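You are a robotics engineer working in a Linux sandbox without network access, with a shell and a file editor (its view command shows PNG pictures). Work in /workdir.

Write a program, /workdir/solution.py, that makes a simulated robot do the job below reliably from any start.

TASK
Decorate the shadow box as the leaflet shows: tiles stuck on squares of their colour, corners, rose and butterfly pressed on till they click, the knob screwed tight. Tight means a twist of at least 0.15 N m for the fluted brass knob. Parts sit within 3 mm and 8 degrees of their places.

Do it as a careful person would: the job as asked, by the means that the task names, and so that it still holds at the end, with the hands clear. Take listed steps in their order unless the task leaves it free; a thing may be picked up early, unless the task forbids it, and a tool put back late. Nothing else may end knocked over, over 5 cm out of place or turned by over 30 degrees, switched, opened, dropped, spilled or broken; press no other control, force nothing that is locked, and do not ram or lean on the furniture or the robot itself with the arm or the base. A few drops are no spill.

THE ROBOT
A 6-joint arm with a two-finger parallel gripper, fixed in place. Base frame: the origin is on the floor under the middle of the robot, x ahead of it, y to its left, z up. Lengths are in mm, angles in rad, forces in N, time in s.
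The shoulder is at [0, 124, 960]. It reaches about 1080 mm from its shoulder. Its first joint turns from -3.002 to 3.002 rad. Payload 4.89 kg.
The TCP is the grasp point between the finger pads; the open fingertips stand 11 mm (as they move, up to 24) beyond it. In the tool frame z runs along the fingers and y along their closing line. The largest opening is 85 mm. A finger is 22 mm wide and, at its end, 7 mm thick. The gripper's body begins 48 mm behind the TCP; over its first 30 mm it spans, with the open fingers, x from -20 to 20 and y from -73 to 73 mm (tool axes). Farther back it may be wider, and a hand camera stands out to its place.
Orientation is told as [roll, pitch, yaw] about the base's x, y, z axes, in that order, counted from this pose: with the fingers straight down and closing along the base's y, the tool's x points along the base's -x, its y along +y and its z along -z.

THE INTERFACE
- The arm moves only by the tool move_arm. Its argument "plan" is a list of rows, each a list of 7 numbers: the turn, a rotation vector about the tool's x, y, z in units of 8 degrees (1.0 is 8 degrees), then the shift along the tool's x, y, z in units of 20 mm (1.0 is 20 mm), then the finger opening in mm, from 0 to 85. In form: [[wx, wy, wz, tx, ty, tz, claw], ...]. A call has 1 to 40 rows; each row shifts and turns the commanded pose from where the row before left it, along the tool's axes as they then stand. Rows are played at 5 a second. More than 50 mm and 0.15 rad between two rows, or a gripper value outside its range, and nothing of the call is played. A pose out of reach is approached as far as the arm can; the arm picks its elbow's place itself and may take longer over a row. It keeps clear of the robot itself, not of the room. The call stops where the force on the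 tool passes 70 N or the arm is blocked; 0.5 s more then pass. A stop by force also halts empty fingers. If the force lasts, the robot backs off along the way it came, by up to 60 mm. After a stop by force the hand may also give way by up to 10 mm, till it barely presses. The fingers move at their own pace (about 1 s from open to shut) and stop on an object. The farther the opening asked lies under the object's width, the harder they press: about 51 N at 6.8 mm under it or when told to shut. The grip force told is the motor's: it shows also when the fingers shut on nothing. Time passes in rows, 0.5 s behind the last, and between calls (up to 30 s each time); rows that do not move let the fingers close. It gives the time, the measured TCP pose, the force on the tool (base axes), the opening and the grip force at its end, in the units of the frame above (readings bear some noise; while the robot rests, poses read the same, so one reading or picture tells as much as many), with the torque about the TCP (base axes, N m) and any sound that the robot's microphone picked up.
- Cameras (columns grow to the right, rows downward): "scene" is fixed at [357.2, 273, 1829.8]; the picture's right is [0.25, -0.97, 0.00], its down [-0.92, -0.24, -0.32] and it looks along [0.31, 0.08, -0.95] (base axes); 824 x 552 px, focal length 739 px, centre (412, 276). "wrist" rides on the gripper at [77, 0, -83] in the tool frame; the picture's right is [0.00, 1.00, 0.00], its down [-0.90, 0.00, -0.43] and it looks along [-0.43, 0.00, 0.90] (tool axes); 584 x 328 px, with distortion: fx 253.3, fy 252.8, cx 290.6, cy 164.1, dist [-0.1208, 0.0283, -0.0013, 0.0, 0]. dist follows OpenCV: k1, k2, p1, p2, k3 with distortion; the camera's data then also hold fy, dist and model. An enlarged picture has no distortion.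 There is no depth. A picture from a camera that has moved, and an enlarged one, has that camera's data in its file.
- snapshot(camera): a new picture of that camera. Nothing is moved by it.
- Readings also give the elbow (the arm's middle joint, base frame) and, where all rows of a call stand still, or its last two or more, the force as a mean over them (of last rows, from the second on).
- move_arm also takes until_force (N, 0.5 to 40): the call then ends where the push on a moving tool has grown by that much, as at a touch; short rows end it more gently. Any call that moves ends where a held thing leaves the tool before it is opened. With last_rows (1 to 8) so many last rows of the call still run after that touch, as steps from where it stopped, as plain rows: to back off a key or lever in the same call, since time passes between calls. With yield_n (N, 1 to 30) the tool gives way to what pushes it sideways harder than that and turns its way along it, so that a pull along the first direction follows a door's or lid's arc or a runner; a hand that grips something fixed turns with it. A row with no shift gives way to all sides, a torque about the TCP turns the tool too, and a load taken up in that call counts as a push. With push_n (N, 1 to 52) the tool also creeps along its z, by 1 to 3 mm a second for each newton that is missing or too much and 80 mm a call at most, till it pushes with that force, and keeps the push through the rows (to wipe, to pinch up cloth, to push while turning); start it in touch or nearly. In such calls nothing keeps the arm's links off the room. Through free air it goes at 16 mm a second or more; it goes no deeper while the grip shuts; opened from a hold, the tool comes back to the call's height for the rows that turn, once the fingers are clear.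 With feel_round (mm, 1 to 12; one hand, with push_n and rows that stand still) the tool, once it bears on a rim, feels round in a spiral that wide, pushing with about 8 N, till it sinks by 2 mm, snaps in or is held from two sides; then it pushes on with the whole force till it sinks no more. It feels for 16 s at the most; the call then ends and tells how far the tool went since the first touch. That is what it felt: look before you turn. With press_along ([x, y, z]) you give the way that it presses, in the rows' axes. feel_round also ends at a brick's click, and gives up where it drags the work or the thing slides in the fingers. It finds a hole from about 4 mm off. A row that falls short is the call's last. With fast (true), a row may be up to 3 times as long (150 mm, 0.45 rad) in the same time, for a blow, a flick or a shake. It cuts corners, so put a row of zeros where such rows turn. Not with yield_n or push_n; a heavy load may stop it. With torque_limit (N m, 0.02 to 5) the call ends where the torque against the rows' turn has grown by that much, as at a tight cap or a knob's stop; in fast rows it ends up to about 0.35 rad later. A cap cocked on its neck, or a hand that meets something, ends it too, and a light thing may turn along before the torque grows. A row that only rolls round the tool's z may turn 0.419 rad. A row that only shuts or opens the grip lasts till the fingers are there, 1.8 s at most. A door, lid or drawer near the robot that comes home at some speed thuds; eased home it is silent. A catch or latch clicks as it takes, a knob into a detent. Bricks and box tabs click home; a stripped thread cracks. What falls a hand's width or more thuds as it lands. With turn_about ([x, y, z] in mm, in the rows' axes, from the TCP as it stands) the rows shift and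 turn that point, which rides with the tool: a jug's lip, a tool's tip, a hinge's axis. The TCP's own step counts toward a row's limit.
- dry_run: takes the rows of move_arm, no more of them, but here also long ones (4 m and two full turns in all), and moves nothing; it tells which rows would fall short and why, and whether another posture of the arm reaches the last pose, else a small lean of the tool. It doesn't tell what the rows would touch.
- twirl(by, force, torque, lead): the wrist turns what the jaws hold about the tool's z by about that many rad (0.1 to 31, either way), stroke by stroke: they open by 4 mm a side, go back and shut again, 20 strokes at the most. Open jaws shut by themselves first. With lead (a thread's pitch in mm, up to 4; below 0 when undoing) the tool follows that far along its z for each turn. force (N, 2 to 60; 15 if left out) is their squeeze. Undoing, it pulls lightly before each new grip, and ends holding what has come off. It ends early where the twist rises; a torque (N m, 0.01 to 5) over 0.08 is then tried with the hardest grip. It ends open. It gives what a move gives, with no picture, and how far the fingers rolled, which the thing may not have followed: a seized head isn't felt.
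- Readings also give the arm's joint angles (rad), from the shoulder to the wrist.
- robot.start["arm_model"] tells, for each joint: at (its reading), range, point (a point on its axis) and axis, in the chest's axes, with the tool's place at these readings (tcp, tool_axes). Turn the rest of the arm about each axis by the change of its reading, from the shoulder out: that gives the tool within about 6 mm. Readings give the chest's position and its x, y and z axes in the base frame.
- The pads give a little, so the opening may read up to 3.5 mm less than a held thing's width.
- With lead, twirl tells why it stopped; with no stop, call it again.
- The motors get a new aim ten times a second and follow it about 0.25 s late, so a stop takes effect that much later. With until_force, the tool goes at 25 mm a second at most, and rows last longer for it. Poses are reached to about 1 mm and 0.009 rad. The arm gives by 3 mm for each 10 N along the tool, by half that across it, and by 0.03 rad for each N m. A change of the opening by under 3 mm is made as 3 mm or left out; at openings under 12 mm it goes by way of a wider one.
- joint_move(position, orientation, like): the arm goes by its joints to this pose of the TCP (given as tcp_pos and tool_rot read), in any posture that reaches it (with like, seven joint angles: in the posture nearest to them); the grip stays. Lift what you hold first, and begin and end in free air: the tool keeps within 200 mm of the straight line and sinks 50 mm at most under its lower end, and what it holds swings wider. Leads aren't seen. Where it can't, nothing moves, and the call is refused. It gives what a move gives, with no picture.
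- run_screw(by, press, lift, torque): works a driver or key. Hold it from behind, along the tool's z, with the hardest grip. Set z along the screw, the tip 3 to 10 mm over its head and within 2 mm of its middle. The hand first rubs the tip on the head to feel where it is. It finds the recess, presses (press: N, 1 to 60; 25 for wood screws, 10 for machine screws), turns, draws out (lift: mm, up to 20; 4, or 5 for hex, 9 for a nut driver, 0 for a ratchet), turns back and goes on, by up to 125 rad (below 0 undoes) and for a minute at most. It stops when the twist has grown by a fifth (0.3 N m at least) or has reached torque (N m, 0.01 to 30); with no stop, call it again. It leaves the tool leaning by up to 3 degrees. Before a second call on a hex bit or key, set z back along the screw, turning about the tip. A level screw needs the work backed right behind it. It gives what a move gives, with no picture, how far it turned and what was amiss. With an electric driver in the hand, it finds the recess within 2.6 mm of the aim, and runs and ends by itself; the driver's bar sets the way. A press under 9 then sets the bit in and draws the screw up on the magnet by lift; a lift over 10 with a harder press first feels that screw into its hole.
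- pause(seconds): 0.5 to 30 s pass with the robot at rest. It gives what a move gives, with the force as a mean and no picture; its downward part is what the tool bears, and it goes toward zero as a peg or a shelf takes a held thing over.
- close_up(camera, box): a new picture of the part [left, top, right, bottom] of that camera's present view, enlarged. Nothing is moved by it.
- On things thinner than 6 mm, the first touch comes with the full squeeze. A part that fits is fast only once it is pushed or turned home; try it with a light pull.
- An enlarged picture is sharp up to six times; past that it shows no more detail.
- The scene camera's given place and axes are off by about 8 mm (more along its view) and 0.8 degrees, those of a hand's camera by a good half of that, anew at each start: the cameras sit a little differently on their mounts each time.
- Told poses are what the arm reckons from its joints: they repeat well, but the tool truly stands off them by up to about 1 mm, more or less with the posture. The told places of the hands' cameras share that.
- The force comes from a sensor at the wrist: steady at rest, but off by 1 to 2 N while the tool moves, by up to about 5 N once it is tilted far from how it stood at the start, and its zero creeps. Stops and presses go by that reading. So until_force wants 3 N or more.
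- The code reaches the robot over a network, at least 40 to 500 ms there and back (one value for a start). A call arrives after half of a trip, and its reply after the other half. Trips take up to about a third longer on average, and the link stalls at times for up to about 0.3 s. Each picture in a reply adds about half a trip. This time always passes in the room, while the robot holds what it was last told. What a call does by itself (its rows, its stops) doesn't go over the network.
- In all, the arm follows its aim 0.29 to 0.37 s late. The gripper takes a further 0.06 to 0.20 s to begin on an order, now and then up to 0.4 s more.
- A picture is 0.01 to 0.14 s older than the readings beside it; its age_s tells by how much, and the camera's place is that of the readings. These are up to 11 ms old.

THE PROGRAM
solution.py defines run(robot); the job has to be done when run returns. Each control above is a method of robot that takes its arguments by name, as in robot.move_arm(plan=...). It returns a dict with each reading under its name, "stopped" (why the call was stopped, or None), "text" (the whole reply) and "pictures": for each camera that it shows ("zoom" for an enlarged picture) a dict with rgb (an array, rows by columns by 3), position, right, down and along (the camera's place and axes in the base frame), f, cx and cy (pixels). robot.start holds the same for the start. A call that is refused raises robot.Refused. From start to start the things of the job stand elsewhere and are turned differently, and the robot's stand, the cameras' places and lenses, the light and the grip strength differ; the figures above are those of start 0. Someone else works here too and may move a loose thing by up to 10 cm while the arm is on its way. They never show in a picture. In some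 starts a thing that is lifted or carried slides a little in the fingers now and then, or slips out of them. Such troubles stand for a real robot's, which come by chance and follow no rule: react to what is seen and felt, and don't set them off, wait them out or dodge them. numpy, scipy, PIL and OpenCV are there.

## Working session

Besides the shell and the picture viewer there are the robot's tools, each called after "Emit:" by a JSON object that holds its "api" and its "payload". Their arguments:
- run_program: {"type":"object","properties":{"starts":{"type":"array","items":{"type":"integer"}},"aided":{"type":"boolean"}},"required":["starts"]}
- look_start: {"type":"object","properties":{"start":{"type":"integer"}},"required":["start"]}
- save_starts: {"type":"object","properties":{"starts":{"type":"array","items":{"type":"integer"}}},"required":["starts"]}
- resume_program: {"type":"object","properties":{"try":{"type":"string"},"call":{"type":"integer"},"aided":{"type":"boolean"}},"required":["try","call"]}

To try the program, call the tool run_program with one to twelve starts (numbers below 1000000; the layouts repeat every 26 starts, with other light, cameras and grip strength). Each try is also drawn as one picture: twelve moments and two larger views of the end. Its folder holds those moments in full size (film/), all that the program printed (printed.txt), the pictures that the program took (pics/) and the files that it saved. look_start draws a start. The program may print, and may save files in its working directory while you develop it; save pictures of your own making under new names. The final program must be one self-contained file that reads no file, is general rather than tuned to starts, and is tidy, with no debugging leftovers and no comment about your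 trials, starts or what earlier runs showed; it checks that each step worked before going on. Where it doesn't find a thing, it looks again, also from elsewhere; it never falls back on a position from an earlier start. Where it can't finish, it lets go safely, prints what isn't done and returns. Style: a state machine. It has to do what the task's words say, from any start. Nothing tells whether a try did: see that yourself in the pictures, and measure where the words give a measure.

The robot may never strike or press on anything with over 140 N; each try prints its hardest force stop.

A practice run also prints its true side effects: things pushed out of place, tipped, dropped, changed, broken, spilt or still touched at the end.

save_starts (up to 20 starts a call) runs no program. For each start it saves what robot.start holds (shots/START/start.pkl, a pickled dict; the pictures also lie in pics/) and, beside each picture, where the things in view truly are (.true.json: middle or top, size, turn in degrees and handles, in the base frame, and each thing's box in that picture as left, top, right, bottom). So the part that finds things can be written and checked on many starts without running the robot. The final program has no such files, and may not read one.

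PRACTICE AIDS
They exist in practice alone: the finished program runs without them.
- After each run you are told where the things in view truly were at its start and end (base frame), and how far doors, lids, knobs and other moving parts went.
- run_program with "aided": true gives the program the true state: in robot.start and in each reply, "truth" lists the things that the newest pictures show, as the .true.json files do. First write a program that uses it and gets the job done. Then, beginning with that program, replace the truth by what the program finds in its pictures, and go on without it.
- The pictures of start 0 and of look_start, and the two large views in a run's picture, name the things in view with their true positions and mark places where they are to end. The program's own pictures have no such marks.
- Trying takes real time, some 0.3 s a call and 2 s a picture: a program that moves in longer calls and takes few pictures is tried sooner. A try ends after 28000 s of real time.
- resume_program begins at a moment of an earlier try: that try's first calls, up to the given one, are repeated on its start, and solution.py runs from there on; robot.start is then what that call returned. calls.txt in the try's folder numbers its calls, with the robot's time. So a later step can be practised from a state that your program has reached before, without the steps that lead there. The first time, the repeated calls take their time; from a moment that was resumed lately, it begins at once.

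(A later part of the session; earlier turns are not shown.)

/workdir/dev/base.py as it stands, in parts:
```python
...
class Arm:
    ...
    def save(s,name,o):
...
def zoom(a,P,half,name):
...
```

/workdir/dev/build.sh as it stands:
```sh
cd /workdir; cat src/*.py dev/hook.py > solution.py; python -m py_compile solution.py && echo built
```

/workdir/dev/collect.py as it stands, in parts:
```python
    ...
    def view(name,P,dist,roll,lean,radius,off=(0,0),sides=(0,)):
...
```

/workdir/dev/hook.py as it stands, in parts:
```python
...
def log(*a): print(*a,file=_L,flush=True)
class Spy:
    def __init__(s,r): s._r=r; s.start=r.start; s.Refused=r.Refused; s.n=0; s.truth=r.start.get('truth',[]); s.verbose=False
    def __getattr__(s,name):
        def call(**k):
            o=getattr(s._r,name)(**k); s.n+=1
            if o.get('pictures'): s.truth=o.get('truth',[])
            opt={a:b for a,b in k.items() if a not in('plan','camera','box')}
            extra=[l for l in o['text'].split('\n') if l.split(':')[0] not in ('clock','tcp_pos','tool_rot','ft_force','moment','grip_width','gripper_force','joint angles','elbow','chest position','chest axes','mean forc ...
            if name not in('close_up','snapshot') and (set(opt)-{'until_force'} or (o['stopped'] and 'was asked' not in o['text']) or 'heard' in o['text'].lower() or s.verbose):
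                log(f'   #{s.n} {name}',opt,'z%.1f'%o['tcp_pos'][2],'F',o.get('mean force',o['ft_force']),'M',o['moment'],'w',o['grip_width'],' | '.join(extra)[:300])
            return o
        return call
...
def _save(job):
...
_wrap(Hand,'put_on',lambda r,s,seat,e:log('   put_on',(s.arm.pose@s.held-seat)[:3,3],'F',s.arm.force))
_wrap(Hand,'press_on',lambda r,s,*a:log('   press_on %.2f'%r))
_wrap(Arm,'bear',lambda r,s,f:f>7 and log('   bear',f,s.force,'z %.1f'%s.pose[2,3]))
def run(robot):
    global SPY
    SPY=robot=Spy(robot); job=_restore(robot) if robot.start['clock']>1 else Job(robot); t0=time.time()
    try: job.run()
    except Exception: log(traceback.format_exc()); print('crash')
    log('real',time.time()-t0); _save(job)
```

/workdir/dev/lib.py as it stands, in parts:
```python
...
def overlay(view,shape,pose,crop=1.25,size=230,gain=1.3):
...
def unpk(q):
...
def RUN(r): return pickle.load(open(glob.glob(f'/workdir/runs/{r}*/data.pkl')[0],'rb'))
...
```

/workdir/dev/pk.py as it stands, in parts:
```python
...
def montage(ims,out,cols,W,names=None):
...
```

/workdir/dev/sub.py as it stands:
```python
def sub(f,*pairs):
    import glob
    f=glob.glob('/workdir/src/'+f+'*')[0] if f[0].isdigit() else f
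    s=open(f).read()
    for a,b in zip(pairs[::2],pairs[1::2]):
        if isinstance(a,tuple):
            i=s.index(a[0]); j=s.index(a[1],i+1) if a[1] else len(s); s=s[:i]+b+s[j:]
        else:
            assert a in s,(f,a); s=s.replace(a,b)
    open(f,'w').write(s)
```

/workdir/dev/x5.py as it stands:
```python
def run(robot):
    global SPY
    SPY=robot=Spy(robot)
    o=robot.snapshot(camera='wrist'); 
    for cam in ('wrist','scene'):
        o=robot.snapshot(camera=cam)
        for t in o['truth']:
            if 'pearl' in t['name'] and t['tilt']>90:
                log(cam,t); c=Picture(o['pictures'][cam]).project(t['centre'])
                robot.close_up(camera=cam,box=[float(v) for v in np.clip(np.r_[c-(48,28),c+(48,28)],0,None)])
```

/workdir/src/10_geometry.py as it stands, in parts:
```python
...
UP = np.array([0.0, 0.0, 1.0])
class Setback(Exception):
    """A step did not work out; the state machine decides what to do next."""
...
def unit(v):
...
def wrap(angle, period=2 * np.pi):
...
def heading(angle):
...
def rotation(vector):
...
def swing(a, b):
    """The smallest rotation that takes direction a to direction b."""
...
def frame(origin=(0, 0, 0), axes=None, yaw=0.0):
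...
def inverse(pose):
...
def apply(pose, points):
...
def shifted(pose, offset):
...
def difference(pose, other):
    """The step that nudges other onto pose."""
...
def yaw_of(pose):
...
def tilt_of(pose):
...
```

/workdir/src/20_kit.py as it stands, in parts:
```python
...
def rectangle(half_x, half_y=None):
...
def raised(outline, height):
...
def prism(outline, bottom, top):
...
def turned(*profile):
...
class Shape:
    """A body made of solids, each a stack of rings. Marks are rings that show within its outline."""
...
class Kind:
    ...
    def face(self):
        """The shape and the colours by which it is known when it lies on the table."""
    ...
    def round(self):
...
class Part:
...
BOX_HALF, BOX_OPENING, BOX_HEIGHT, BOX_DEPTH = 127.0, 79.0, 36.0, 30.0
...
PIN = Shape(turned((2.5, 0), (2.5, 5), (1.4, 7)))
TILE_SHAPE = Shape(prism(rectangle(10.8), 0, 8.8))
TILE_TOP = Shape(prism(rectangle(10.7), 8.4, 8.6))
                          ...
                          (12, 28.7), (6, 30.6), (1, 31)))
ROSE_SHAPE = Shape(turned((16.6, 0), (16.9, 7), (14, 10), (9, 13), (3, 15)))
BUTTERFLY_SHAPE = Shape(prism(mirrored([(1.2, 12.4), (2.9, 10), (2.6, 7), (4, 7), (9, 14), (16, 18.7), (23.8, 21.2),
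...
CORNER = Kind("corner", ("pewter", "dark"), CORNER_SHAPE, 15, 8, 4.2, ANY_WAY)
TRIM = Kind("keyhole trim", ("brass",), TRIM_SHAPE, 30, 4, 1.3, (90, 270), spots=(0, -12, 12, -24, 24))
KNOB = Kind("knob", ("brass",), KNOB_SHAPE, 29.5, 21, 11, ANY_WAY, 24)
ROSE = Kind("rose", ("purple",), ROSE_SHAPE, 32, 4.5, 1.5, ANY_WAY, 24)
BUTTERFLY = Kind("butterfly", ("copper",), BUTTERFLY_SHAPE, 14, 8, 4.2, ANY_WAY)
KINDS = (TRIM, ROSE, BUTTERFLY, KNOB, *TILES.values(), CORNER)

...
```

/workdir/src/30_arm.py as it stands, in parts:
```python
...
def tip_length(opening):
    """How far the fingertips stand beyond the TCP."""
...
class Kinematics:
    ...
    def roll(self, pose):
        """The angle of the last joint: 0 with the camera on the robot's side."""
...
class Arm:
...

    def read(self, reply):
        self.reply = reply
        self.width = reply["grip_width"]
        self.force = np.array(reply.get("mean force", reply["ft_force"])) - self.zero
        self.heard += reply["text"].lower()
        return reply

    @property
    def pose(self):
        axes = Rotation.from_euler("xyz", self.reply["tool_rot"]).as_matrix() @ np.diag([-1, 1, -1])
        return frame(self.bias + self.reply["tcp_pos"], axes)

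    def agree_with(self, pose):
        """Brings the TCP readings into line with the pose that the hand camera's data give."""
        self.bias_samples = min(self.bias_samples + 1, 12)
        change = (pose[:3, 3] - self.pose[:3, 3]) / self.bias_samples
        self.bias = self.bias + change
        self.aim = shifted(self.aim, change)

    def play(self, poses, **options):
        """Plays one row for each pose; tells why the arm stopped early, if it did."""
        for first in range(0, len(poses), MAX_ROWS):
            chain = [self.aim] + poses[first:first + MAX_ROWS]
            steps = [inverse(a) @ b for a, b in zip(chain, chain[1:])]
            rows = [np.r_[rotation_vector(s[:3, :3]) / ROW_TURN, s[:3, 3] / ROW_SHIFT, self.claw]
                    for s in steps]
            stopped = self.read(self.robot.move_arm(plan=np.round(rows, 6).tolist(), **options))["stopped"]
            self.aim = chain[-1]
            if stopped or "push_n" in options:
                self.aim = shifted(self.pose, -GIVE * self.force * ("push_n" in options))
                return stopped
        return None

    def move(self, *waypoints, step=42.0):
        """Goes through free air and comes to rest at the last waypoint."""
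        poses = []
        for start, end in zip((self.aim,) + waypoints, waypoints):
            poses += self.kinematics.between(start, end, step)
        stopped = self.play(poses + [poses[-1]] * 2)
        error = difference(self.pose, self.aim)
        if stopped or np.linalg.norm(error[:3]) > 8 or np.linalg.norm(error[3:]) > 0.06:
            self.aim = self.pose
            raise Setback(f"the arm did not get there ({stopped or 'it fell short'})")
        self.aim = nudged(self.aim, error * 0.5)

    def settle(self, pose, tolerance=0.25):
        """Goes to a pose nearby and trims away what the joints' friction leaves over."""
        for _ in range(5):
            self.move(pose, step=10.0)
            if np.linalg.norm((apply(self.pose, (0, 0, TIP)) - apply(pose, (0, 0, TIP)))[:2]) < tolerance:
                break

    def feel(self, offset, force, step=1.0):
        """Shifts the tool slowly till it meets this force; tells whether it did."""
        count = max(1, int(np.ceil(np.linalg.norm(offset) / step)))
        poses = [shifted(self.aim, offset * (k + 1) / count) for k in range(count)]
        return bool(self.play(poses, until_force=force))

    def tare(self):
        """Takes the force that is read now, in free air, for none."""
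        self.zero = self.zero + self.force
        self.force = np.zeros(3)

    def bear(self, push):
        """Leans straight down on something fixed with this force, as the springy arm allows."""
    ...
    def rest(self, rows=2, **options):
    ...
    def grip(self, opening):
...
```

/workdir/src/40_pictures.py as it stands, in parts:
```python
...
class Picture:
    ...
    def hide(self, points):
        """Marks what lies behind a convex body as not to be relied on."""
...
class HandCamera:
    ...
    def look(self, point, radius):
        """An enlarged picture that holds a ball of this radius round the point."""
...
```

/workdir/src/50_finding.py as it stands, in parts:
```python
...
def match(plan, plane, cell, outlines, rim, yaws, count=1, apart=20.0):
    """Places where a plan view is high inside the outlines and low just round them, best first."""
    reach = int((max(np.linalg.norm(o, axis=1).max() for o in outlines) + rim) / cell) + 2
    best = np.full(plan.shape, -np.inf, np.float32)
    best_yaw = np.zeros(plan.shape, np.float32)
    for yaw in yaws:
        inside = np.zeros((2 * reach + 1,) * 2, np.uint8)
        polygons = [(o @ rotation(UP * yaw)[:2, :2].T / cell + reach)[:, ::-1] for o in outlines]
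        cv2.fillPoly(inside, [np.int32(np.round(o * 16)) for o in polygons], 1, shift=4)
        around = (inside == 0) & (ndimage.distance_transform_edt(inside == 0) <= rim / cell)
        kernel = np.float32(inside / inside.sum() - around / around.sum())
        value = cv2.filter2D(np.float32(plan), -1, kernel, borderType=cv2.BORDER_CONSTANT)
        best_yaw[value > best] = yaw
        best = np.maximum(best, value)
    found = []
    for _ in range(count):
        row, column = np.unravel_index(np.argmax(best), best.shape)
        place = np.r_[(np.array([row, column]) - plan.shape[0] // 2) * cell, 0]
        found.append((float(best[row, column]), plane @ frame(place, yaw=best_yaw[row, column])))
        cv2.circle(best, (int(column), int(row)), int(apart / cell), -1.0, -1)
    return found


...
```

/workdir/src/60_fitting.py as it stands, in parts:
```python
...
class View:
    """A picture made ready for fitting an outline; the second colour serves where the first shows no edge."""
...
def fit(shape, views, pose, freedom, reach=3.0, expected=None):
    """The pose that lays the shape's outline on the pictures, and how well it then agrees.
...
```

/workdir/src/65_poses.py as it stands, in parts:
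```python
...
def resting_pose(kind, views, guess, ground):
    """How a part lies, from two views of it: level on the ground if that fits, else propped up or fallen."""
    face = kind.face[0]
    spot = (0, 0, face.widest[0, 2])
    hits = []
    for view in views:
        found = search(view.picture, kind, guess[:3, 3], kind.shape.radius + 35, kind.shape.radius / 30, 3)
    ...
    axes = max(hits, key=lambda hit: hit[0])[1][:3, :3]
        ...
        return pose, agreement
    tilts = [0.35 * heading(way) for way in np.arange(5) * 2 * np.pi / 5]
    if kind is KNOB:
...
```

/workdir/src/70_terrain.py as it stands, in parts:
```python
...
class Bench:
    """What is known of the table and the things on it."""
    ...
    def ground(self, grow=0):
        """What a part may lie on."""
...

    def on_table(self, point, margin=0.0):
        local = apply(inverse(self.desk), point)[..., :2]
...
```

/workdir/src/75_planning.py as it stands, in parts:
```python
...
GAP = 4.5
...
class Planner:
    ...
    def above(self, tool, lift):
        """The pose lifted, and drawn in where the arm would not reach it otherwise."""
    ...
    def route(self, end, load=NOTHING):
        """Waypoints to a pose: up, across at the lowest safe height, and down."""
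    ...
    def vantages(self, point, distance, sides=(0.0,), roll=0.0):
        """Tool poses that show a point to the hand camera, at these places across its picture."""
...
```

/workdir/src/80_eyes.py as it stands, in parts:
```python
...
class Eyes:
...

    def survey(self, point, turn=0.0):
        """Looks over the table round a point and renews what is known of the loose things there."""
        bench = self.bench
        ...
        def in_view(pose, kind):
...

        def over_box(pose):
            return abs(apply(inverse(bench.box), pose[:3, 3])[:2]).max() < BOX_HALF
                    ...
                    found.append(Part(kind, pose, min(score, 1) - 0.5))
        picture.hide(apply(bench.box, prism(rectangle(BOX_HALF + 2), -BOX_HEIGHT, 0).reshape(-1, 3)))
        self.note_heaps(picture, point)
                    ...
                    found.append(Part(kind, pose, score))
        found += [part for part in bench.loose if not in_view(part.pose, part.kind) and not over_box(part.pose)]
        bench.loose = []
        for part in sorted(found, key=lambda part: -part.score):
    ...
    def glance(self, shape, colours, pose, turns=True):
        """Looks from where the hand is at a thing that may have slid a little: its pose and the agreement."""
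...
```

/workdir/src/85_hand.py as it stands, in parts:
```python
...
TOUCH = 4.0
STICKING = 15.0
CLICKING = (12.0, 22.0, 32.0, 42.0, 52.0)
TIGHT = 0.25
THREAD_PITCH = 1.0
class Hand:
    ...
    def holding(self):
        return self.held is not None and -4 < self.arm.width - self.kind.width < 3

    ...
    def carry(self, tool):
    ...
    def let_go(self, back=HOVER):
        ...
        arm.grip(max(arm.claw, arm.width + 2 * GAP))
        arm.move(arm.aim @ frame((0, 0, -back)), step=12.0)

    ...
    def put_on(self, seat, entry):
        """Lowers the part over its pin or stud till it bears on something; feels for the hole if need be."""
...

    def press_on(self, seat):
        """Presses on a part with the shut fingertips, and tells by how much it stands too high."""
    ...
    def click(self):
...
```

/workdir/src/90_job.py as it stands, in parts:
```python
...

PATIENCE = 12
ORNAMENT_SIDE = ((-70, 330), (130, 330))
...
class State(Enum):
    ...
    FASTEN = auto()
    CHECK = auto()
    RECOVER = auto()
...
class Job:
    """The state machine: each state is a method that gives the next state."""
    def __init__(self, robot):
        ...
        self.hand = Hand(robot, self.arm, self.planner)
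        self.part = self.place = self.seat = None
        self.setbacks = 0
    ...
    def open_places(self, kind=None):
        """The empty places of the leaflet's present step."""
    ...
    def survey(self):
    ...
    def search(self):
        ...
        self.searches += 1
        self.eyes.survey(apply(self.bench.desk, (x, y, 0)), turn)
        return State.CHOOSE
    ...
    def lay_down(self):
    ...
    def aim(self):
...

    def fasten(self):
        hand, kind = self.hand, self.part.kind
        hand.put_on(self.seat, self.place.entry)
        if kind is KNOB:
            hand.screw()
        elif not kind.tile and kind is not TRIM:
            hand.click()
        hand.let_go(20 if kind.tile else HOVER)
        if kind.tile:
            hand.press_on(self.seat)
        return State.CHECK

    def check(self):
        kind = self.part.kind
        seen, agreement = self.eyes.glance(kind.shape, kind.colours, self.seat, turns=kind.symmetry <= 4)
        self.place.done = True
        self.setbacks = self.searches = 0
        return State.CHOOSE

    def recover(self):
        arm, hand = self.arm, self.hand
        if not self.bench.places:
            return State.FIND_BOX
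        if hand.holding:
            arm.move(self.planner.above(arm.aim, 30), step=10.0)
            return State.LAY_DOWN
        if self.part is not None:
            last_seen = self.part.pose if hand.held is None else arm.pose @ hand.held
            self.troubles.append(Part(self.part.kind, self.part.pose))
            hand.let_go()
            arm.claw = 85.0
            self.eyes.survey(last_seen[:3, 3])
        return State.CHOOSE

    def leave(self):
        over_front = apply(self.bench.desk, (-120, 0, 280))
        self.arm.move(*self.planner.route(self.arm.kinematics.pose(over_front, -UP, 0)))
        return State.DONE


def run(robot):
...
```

Emit:
{"api": "resume_program", "payload": {"try": "018_start1", "call": 197, "aided": true}}

```text
start 1: the program crashed; ended at 397 s after 3 calls; force stops 0; side effects: sb box is still touched; picture: runs/022_start1/film.png
truly, at the start (base frame, mm): gessoed shadow box middle [610.0, -34.0, 758.0], turned 98.0 degrees; teal pearl tile middle [558.0, -219.0, 740.0], turned -31.0 degrees; pink pearl tile middle [517.0, -234.0, 743.0], turned 95.0 degrees; teal pearl tile middle [823.0, -292.0, 734.0], turned -175.0 degrees; pink pearl tile middle [745.0, -425.0, 742.0], turned -80.0 degrees; teal pearl tile middle [746.0, -319.0, 743.0], turned -105.0 degrees; pink pearl tile middle [549.0, -296.0, 743.0], turned -85.0 degrees; teal pearl tile middle [668.0, -244.0, 743.0], turned -173.0 degrees; pink pearl tile middle [496.0, -343.0, 740.0], turned 115.0 degrees; teal pearl tile middle [653.0, -405.0, 743.0], turned 71.0 degrees; pink pearl tile middle [728.0, -376.0, 743.0], turned 142.0 degrees; filigree corner middle [540.0, 290.0, 744.0], turned -90.0 degrees; filigree corner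 middle [687.0, 254.0, 744.0], turned 72.0 degrees; filigree corner middle [511.0, 367.0, 736.0], turned 113.0 degrees; filigree corner middle [608.0, 251.0, 744.0], turned 128.0 degrees; brass keyhole trim middle [769.0, 245.0, 742.0], turned 81.0 degrees
truly, at the end (base frame, mm): gessoed shadow box middle [658.0, -26.0, 832.0], turned 98.0 degrees; teal pearl tile middle [558.0, -219.0, 740.0], turned -30.0 degrees; pink pearl tile middle [767.0, 62.0, 734.0], turned 97.0 degrees; teal pearl tile middle [823.0, -292.0, 734.0], turned -175.0 degrees; pink pearl tile middle [746.0, -430.0, 740.0], turned -90.0 degrees; teal pearl tile middle [749.0, -45.0, 775.0], turned -171.0 degrees; pink pearl tile middle [549.0, -296.0, 743.0], turned -85.0 degrees; teal pearl tile middle [740.0, 15.0, 775.0], turned 98.0 degrees; teal pearl tile middle [752.0, -74.0, 775.0], turned 8.0 degrees; pink pearl tile middle [774.0, -11.0, 740.0], turned 90.0 degrees; filigree corner middle [540.0, 290.0, 744.0], turned -90.0 degrees; filigree corner middle [687.0, 254.0, 744.0], turned 72.0 degrees; filigree corner middle [511.0, 367.0, 736.0], turned 113.0 degrees; filigree corner middle [608.0, 251.0, 744.0], turned 128.0 degrees; brass keyhole trim middle [769.0, 245.0, 742.0], turned 81.0 degrees; resin rose middle [578.0, 380.0, 738.0], turned -81.0 degrees
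Traceback (most recent call last):
  File "solution.py", line 1710, in run
    robot.close_up(camera=cam,box=[float(v) for v in np.clip(np.r_[c-(48,28),c+(48,28)],0,None)])
    ~~~~~~~~~~~~~~^^^^^^^^^^^^^^^^^^^^^^^^^^^^^^^^^^^^^^^^^^^^^^^^^^^^^^^^^^^^^^^^^^^^^^^^^^^^^^^
  File "solution.py", line 1628, in call
    o=getattr(s._r,name)(**k); s.n+=1
Refused: 986.5376787075882 is not a number from 0 to 584
```

```bash
cd /workdir; R=$(ls -d runs/* | tail -1); cat $R/log.txt | cut -c1-200; python - <<E
from PIL import Image
import glob
fs=sorted(glob.glob('$R/pics/*zoom.png'))[-4:]; print(fs)
W=Image.new('RGB',(1400,220))
for i,f in enumerate(fs): W.paste(Image.open(f).convert('RGB').resize((350,220)),(i*350,0))
W.save('tmp/a.png')
E
```

```text
wrist {'name': 'pink pearl tile', 'centre': [767.0, 62.0, 734.0], 'size': [22.0, 22.0, 9.0], 'yaw': 97.0, 'tilt': 180, 'foot_top_z': [730.0, 739.0]}
[]
```

View /workdir/tmp/a.png

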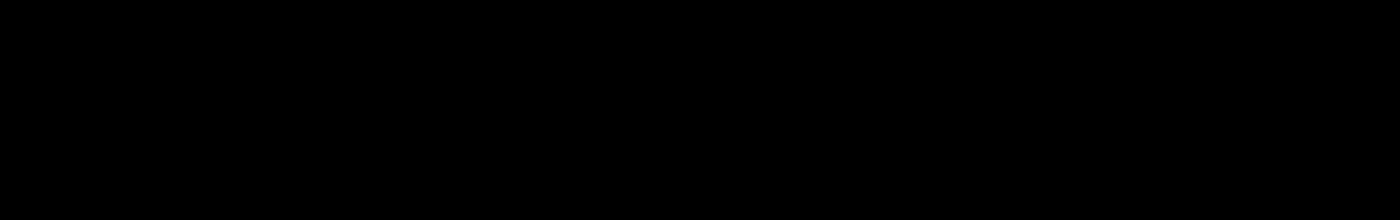

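```bash
cd /workdir; sed -i "s/for cam in ('wrist','scene')/for cam in ('scene',)/" dev/x5.py; cat src/*.py dev/hook.py dev/x5.py > solution.py
```

```text
(no output)
```

Emit:
{"api": "resume_program", "payload": {"try": "018_start1", "call": 197, "aided": true}}

```text
start 1: the program ran to its end; ended at 397 s after 4 calls; force stops 0; side effects: sb box is still touched; picture: runs/023_start1/film.png
truly, at the start (base frame, mm): gessoed shadow box middle [610.0, -34.0, 758.0], turned 98.0 degrees; teal pearl tile middle [558.0, -219.0, 740.0], turned -31.0 degrees; pink pearl tile middle [517.0, -234.0, 743.0], turned 95.0 degrees; teal pearl tile middle [823.0, -292.0, 734.0], turned -175.0 degrees; pink pearl tile middle [745.0, -425.0, 742.0], turned -80.0 degrees; teal pearl tile middle [746.0, -319.0, 743.0], turned -105.0 degrees; pink pearl tile middle [549.0, -296.0, 743.0], turned -85.0 degrees; teal pearl tile middle [668.0, -244.0, 743.0], turned -173.0 degrees; pink pearl tile middle [496.0, -343.0, 740.0], turned 115.0 degrees; teal pearl tile middle [653.0, -405.0, 743.0], turned 71.0 degrees; pink pearl tile middle [728.0, -376.0, 743.0], turned 142.0 degrees; filigree corner middle [540.0, 290.0, 744.0], turned -90.0 degrees; filigree corner middle [687.0, 254.0, 744.0], turned 72.0 degrees; filigree corner middle [511.0, 367.0, 736.0], turned 113.0 degrees; filigree corner middle [608.0, 251.0, 744.0], turned 128.0 degrees; brass keyhole trim middle [769.0, 245.0, 742.0], turned 81.0 degrees
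truly, at the end (base frame, mm): gessoed shadow box middle [658.0, -26.0, 832.0], turned 98.0 degrees; teal pearl tile middle [558.0, -219.0, 740.0], turned -30.0 degrees; pink pearl tile middle [767.0, 62.0, 734.0], turned 97.0 degrees; teal pearl tile middle [823.0, -292.0, 734.0], turned -175.0 degrees; pink pearl tile middle [746.0, -430.0, 740.0], turned -90.0 degrees; teal pearl tile middle [749.0, -45.0, 775.0], turned -171.0 degrees; pink pearl tile middle [549.0, -296.0, 743.0], turned -85.0 degrees; teal pearl tile middle [740.0, 15.0, 775.0], turned 98.0 degrees; teal pearl tile middle [752.0, -74.0, 775.0], turned 8.0 degrees; pink pearl tile middle [774.0, -11.0, 740.0], turned 90.0 degrees; filigree corner middle [540.0, 290.0, 744.0], turned -90.0 degrees; filigree corner middle [687.0, 254.0, 744.0], turned 72.0 degrees; filigree corner middle [511.0, 367.0, 736.0], turned 113.0 degrees; filigree corner middle [608.0, 251.0, 744.0], turned 128.0 degrees; brass keyhole trim middle [769.0, 245.0, 742.0], turned 81.0 degrees; resin rose middle [578.0, 380.0, 738.0], turned -81.0 degrees
```

```bash
cd /workdir; R=$(ls -d runs/* | tail -1); cat $R/log.txt | cut -c1-200; python - <<E
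from PIL import Image
import glob
fs=sorted(glob.glob('$R/pics/*zoom.png'))[-2:]; print(fs)
W=Image.new('RGB',(800,250))
for i,f in enumerate(fs): W.paste(Image.open(f).convert('RGB').resize((400,250)),(i*400,0))
W.save('tmp/a.png')
E
```

```text
scene {'name': 'pink pearl tile', 'centre': [767.0, 62.0, 734.0], 'size': [22.0, 22.0, 9.0], 'yaw': 97.0, 'tilt': 180, 'foot_top_z': [730.0, 739.0]}
scene {'name': 'pink pearl tile', 'centre': [774.0, -11.0, 740.0], 'size': [22.0, 22.0, 9.0], 'yaw': 90.0, 'tilt': 145, 'foot_top_z': [730.0, 750.0]}
['runs/023_start1/pics/241_zoom.png', 'runs/023_start1/pics/242_zoom.png']
```

View /workdir/tmp/a.png

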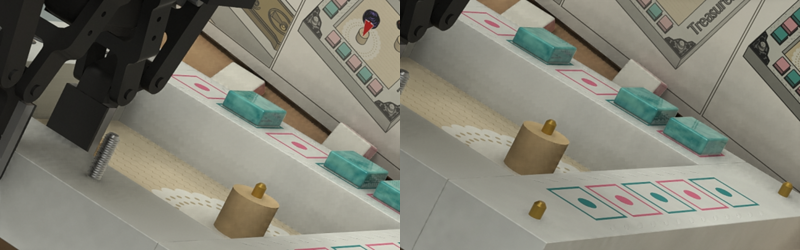

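```bash
cd /workdir; tail -1 runs/012_start1/log.txt; python - <<'E'
exec(open('dev/sub.py').read())
sub('20',"TILE_SHAPE = Shape(prism(rectangle(10.8), 0, 8.8))","TILE_SHAPE = Shape(np.array([raised(rectangle(half), z) for half, z in ((10.2, 0), (11, 0.8), (11, 8.2), (10.2, 9))]))",
"turned((16.6, 0), (16.9, 7)","turned((15.2, 0), (16.8, 3), (16.9, 7)","ROSE_SHAPE, 32,","ROSE_SHAPE, 34,")
sub('65',("    tilts = [0.35",None),'''    tilts = [tilt * axes @ heading(way) for tilt in (0.3, 0.6) for way in np.arange(4) * np.pi / 2]
    if kind is KNOB:
        spot = (0, 0, 18)
        tilts += [np.pi / 2 * heading(way) for way in np.arange(12) * np.pi / 6]
    looks = [(face, views)]
    if kind.tile:
        looks.append((kind.shape, [View(view.picture, kind.colours[:1]) for view in views]))
    for shape, views in looks:
        for tilt in tilts:
            pose = frame(middle, rotation(tilt) @ axes) @ frame(np.negative(spot if shape is face else shape.middle))
            pose, agreement = fit(shape, views, pose, np.diag([8, 8, 6, 0.3, 0.3, 0.3]))
            options.append((agreement, pose, agreement))
        if max(option[0] for option in options) > 0.85:
            break
    return max(options, key=lambda option: option[0])[1:]

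''')
sub('70',"    def on_table(",'''    def over_box(self, point):
        return abs(apply(inverse(self.box), point)[:2]).max() < BOX_HALF

    def on_table(''')
sub('80',"def survey(self, point, turn=0.0):","def survey(self, point, turn=0.0, lost=()):",
'''"""Looks over the table round a point and renews what is known of the loose things there."""''','''"""Renews what is known of the loose things round a point; lost kinds are looked for on the box, too."""''',
('''        def over_box(pose):''','''        picture.hide(apply(bench.box, prism'''),'''        found = []
        for kind in lost:
            for score, pose in search(picture, kind, bench.box[:3, 3], 190, 1.5, 2, colour=-1):
                if score > 0.45 and bench.over_box(pose[:3, 3]) and in_view(pose, kind):
                    found.append(Part(kind, pose, min(score, 1) + 0.3))
''',"if not in_view(part.pose, part.kind) and not over_box(part.pose)]","if not in_view(part.pose, part.kind)\n                  and not bench.over_box(part.pose[:3, 3])]")
sub('85',"-4 < self.arm.width - self.kind.width < 3","abs(self.arm.width - self.kind.width) < 5",
"        arm.move(self.planner.above(arm.aim, 30), step=10.0)\n",'''        self.lift()

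    def lift(self):
        """Lifts the held part; one that turns out to be fast on the box is left there."""
        arm = self.arm
        if self.planner.bench.over_box(arm.pose[:3, 3]) and arm.feel(12 * UP, TOUCH + max(arm.force[2], 0)):
            self.let_go()
            raise Setback(f"the {self.kind.name} is caught on the box")
        arm.move(self.planner.above(arm.aim, 30), step=10.0)
''',"arm.move(arm.aim @ frame((0, 0, -back)), step=12.0)","arm.move(self.planner.above(arm.aim @ frame((0, 0, -back)), 0), step=12.0)",
("    def press_on(",None),'''    @property
    def clicked(self):
        return "snap" in self.arm.heard or "click" in self.arm.heard

    def press(self, pushes):
        """Presses harder and harder, till the last push or a click."""
        for push in pushes:
            self.arm.bear(push)
            if self.clicked:
                return
        self.arm.rest(4)

    def press_with_fingertips(self, seat, pushes):
        """Presses on the part that was just let go, and tells by how much it then stands too high."""
        arm = self.arm
        arm.grip(0)
        axes = swing(arm.aim[:3, 2], -UP) @ arm.aim[:3, :3]
        tool = frame(apply(seat, (self.kind.shape.height + tip_length(0)) * UP), axes)
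        arm.move(shifted(tool, 9 * UP), step=8.0)
        arm.tare()
        if not arm.feel(-13 * UP, TOUCH, step=1.5):
            raise Setback(f"the {self.kind.name} is not under the fingertips")
        self.press(pushes)
        excess = arm.pose[2, 3] - tool[2, 3]
        arm.move(self.planner.above(tool, 30), step=5.0)
        arm.grip(70)
        return excess

    def twirl(self, turns, **options):
        arm = self.arm
        reply = arm.read(self.robot.twirl(by=2 * np.pi * turns, lead=np.sign(turns) * THREAD_PITCH, **options))
        arm.aim, arm.claw = arm.pose, arm.width
        return reply

    def screw(self):
        """Turns the knob down its stud till the twist is there."""
        self.arm.bear(TOUCH / 2)
        self.held = None
        for _ in range(5):
            if "rose to the torque" in self.twirl(3, force=20, torque=TIGHT)["text"]:
                return
        raise Setback("the knob does not get tight")

    def unscrew(self, tool):
        """Takes a knob that has jammed off its stud again, and leaves it standing there."""
        self.arm.claw = KNOB.width + 2 * GAP
        self.arm.move(tool, step=8.0)
        self.twirl(-4.5, force=40)

''',"STICKING = 15.0","STICKING = (15.0,)","CLICKING = (12.0, 22.0, 32.0, 42.0, 52.0)","CLICKING = (16.0, 30.0, 42.0, 54.0)")
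sub('90',("    def fasten(",None),'''    def fasten(self):
        hand, kind = self.hand, self.part.kind
        hand.put_on(self.seat, self.place.entry)
        if kind is KNOB:
            hand.screw()
        elif kind in CLICKS:
            hand.press(CLICKING)
            self.arm.bear(TOUCH)
        self.part.pose, self.last_grip = self.seat, self.arm.pose
        if kind is TRIM or kind in CLICKS and hand.clicked:
            hand.let_go()
            return State.CHECK
        hand.let_go(kind.shape.height - kind.floor + 12)
        return State.PRESS

    def press(self):
        hand, kind = self.hand, self.part.kind
        pushes = CLICKING if kind in CLICKS else STICKING if kind.tile else (TOUCH,)
        excess = hand.press_with_fingertips(self.seat, pushes)
        if kind in CLICKS and not hand.clicked:
            raise Setback(f"the {kind.name} does not click")
        if excess > 2:
            if kind is KNOB:
                hand.unscrew(self.last_grip)
            raise Setback(f"the {kind.name} stands too high")
        return State.CHECK

    def check(self):
        kind, seat = self.part.kind, self.seat
        seen, agreement = self.eyes.glance(kind.shape, kind.colours, seat, turns=kind.symmetry <= 4)
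        error = difference(seen, seat)
        off = np.linalg.norm(error[:3]) > (2 if kind.tile else 4) or abs(error[5]) > np.radians(6)
        if off or agreement < 0.2:
            raise Setback(f"the {kind.name} does not sit in its place")
        self.place.done = True
        self.setbacks = self.searches = 0
        return State.CHOOSE

    def recover(self):
        arm, hand, part = self.arm, self.hand, self.part
        if not self.bench.places:
            return State.FIND_BOX
        if hand.holding:
            hand.lift()
            return State.LAY_DOWN
        if part is not None:
            self.part = None
            self.troubles.append(Part(part.kind, part.pose))
            last_seen = part.pose if hand.held is None else arm.pose @ hand.held
            hand.let_go()
            arm.claw = 85.0
            self.eyes.survey(last_seen[:3, 3], lost=[part.kind])
        return State.CHOOSE

    def leave(self):
        arm, hand = self.arm, self.hand
        if hand.holding:
            try:
                hand.lay_down()
            except Setback:
                arm.feel((self.bench.desk[2, 3] - arm.pose[2, 3]) * UP, TOUCH, step=3.0)
        hand.let_go()
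        if self.bench.places:
            over_front = apply(self.bench.desk, (-120, 0, 280))
            arm.move(*self.planner.route(arm.kinematics.pose(over_front, -UP, 0)))
        return State.DONE


def run(robot):
    Job(robot).run()
''',"    CHECK = auto()","    PRESS = auto()\n    CHECK = auto()","PATIENCE = 12","PATIENCE = 20","self.place = self.seat = None","self.place = self.seat = self.last_grip = None",
"(x, y, 0)), turn)","(x, y, 0)), turn, {place.kind for place in self.open_places()})")
sub('20',"KINDS = (TRIM","CLICKS = (CORNER, ROSE, BUTTERFLY)\nKINDS = (TRIM")
sub('dev/hook.py',"'press_on'","'press_with_fingertips'",
"o=getattr(s._r,name)(**k); s.n+=1","t0=time.time(); o=getattr(s._r,name)(**k); s.n+=1; _T[name]=_T.get(name,0)+time.time()-t0",
"class Spy:","_T={}\nclass Spy:",
"    log('real',time.time()-t0); _save(job)",'''    log('real',time.time()-t0,_T,'cpu',time.process_time()); _save(job)
    try: _score(job)
    except Exception: log(traceback.format_exc())
def _truths(job,box,spots):
    ts={}
    for xy in spots:
        job.eyes.camera.look(apply(box,(*xy,0)),60)
        for t in SPY.truth:
            if 'centre' in t: ts[(t['name'],*t['centre'])]=t
    return list(ts.values())
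def _score(job):
    if 'truth' not in job.robot.start: return
    b=job.bench; arm=job.arm; K=arm.kinematics; box=b.box; arm.claw=85
    arm.move(*job.planner.route(job.planner.vantages(box[:3,3],420)[0]))
    ts=_truths(job,box,[(0,0),(-103,-60),(60,-103),(0,110)]); tb=[t for t in ts if 'gessoed' in t['name']][0]
    box=frame((*tb['centre'][:2],tb['foot_top_z'][0]+36),yaw=yaw_of(box) if abs(wrap(yaw_of(box)-np.radians(tb['yaw'])))<0.0095 else np.radians(tb['yaw'])); out=[]; bad=[]
    for p in b.places:
        s=box@p.seat; m=apply(s,p.kind.shape.middle); c=[t for t in ts if p.kind.name.split()[0] in t['name']]
        t=min(c,key=lambda t:np.linalg.norm(m-t['centre']),default=None)
        if not t: bad.append(p.kind.name+' unseen'); continue
        e=np.linalg.norm(m-t['centre']); y=np.degrees(wrap(yaw_of(s)-np.radians(t['yaw']),2*np.pi/p.kind.symmetry))*(p.kind.symmetry<5)
        out.append('%s %.1f/%.0f/%d'%(p.kind.name[:4],e,y,t['tilt']))
        if e>2.2 or abs(y)>5 or t['tilt']>3: bad.append(out[-1])
    log('SCORE',' '.join(out)); print('SCORE',bad or 'ok')
    if TILT:
        tool=min([box@frame((103,0,5),rotation(UP*(k+.5)*np.pi)@np.diag([-1,1,-1])) for k in range(2)],key=lambda t:abs(K.roll(t)))
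        arm.claw=70; job.hand.carry(shifted(tool,60*UP)); arm.move(tool,step=10); arm.grip(30); held=inverse(tool)@box
        up=shifted(box,170*UP-130*b.desk[:3,0]); arm.move(shifted(tool,60*UP),up@inverse(held),step=10)
        arm.play([up@frame(axes=rotation(unit([1,-1,0])*np.radians(a)))@inverse(held) for a in [*range(0,51,3),*[51]*6,*range(51,-1,-3)]])
        arm.move(shifted(tool,60*UP),shifted(tool,15*UP),step=10); arm.feel(-25*UP,8); arm.grip(70); arm.move(shifted(tool,60*UP)); arm.claw=85
        arm.move(*job.planner.route(job.planner.vantages(box[:3,3],420)[0]))
        ts=_truths(job,box,[(-103,-60),(60,-103)]); tb=[t for t in ts if 'gessoed' in t['name']][0]; box=frame((*tb['centre'][:2],tb['foot_top_z'][0]+36),yaw=np.radians(tb['yaw']))
        print('TILT',[round(min(np.linalg.norm(apply(box@p.seat,(0,0,4.5))-t['centre']) for t in ts)) for p in b.places[:10]])
TILT=False''')
E
cat > dev/t8.py <<'E'
exec(open('/workdir/dev/lib.py').read())
d=RUN(sys.argv[1]); F=d['fits']; b=Bench(d['desk'],d['box']); ims=[]; names=[]
for i in map(int,sys.argv[2:]):
    f=F[i]; k=[k for k in KINDS if k.name==f['kind']][0]; t0=time.time(); vs=[View(unpk(q),k.face[1]) for q in f['pics']]
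    p,a=resting_pose(k,vs,f['guess'],b.ground()); t=f['truth']
    print(i,k.name,'%.2f'%a,p[:3,3],'tilt %.1f'%np.degrees(tilt_of(p)),t and (apply(p,k.shape.middle)-t['centre'],t['tilt']),'%.1fs'%(time.time()-t0))
    for v in vs: ims.append(overlay(v,k.shape,p,1.5,250,1.2)); names.append(f'{i} {a:.2f}')
montage(ims,'tmp/a.png',6,0,names)
E
python dev/t8.py 020 10 45 91 33
```

```text
real 1775.70792222023
10 pink tile 0.96 [ 746.62 -426.84  735.76] tilt 35.0 (array([ 0.79,  0.58, -0.56]), 35) 1.0s
45 pink tile 0.82 [ 746.51 -427.21  735.15] tilt 34.4 (array([ 0.67,  0.26, -1.13]), 33) 1.0s
91 rose 0.73 [578.56 379.99 731.17] tilt 0.0 None 0.7s
33 teal tile 0.99 [ 558.98 -220.13  736.2 ] tilt 23.0 (array([0.99, 0.63, 0.34]), 23) 0.5s
```

```bash
cd /workdir; python - <<'E'
exec(open('dev/sub.py').read())
sub('30','self.heard += reply["text"].lower()','self.heard += "".join(line for line in reply["text"].splitlines() if line.startswith("heard"))')
sub('dev/hook.py',"    if TILT:","    if TILT and not bad and int(tb['centre'][0])%2:","TILT=False","TILT=True")
E
sh dev/build.sh
```

```text
built
```

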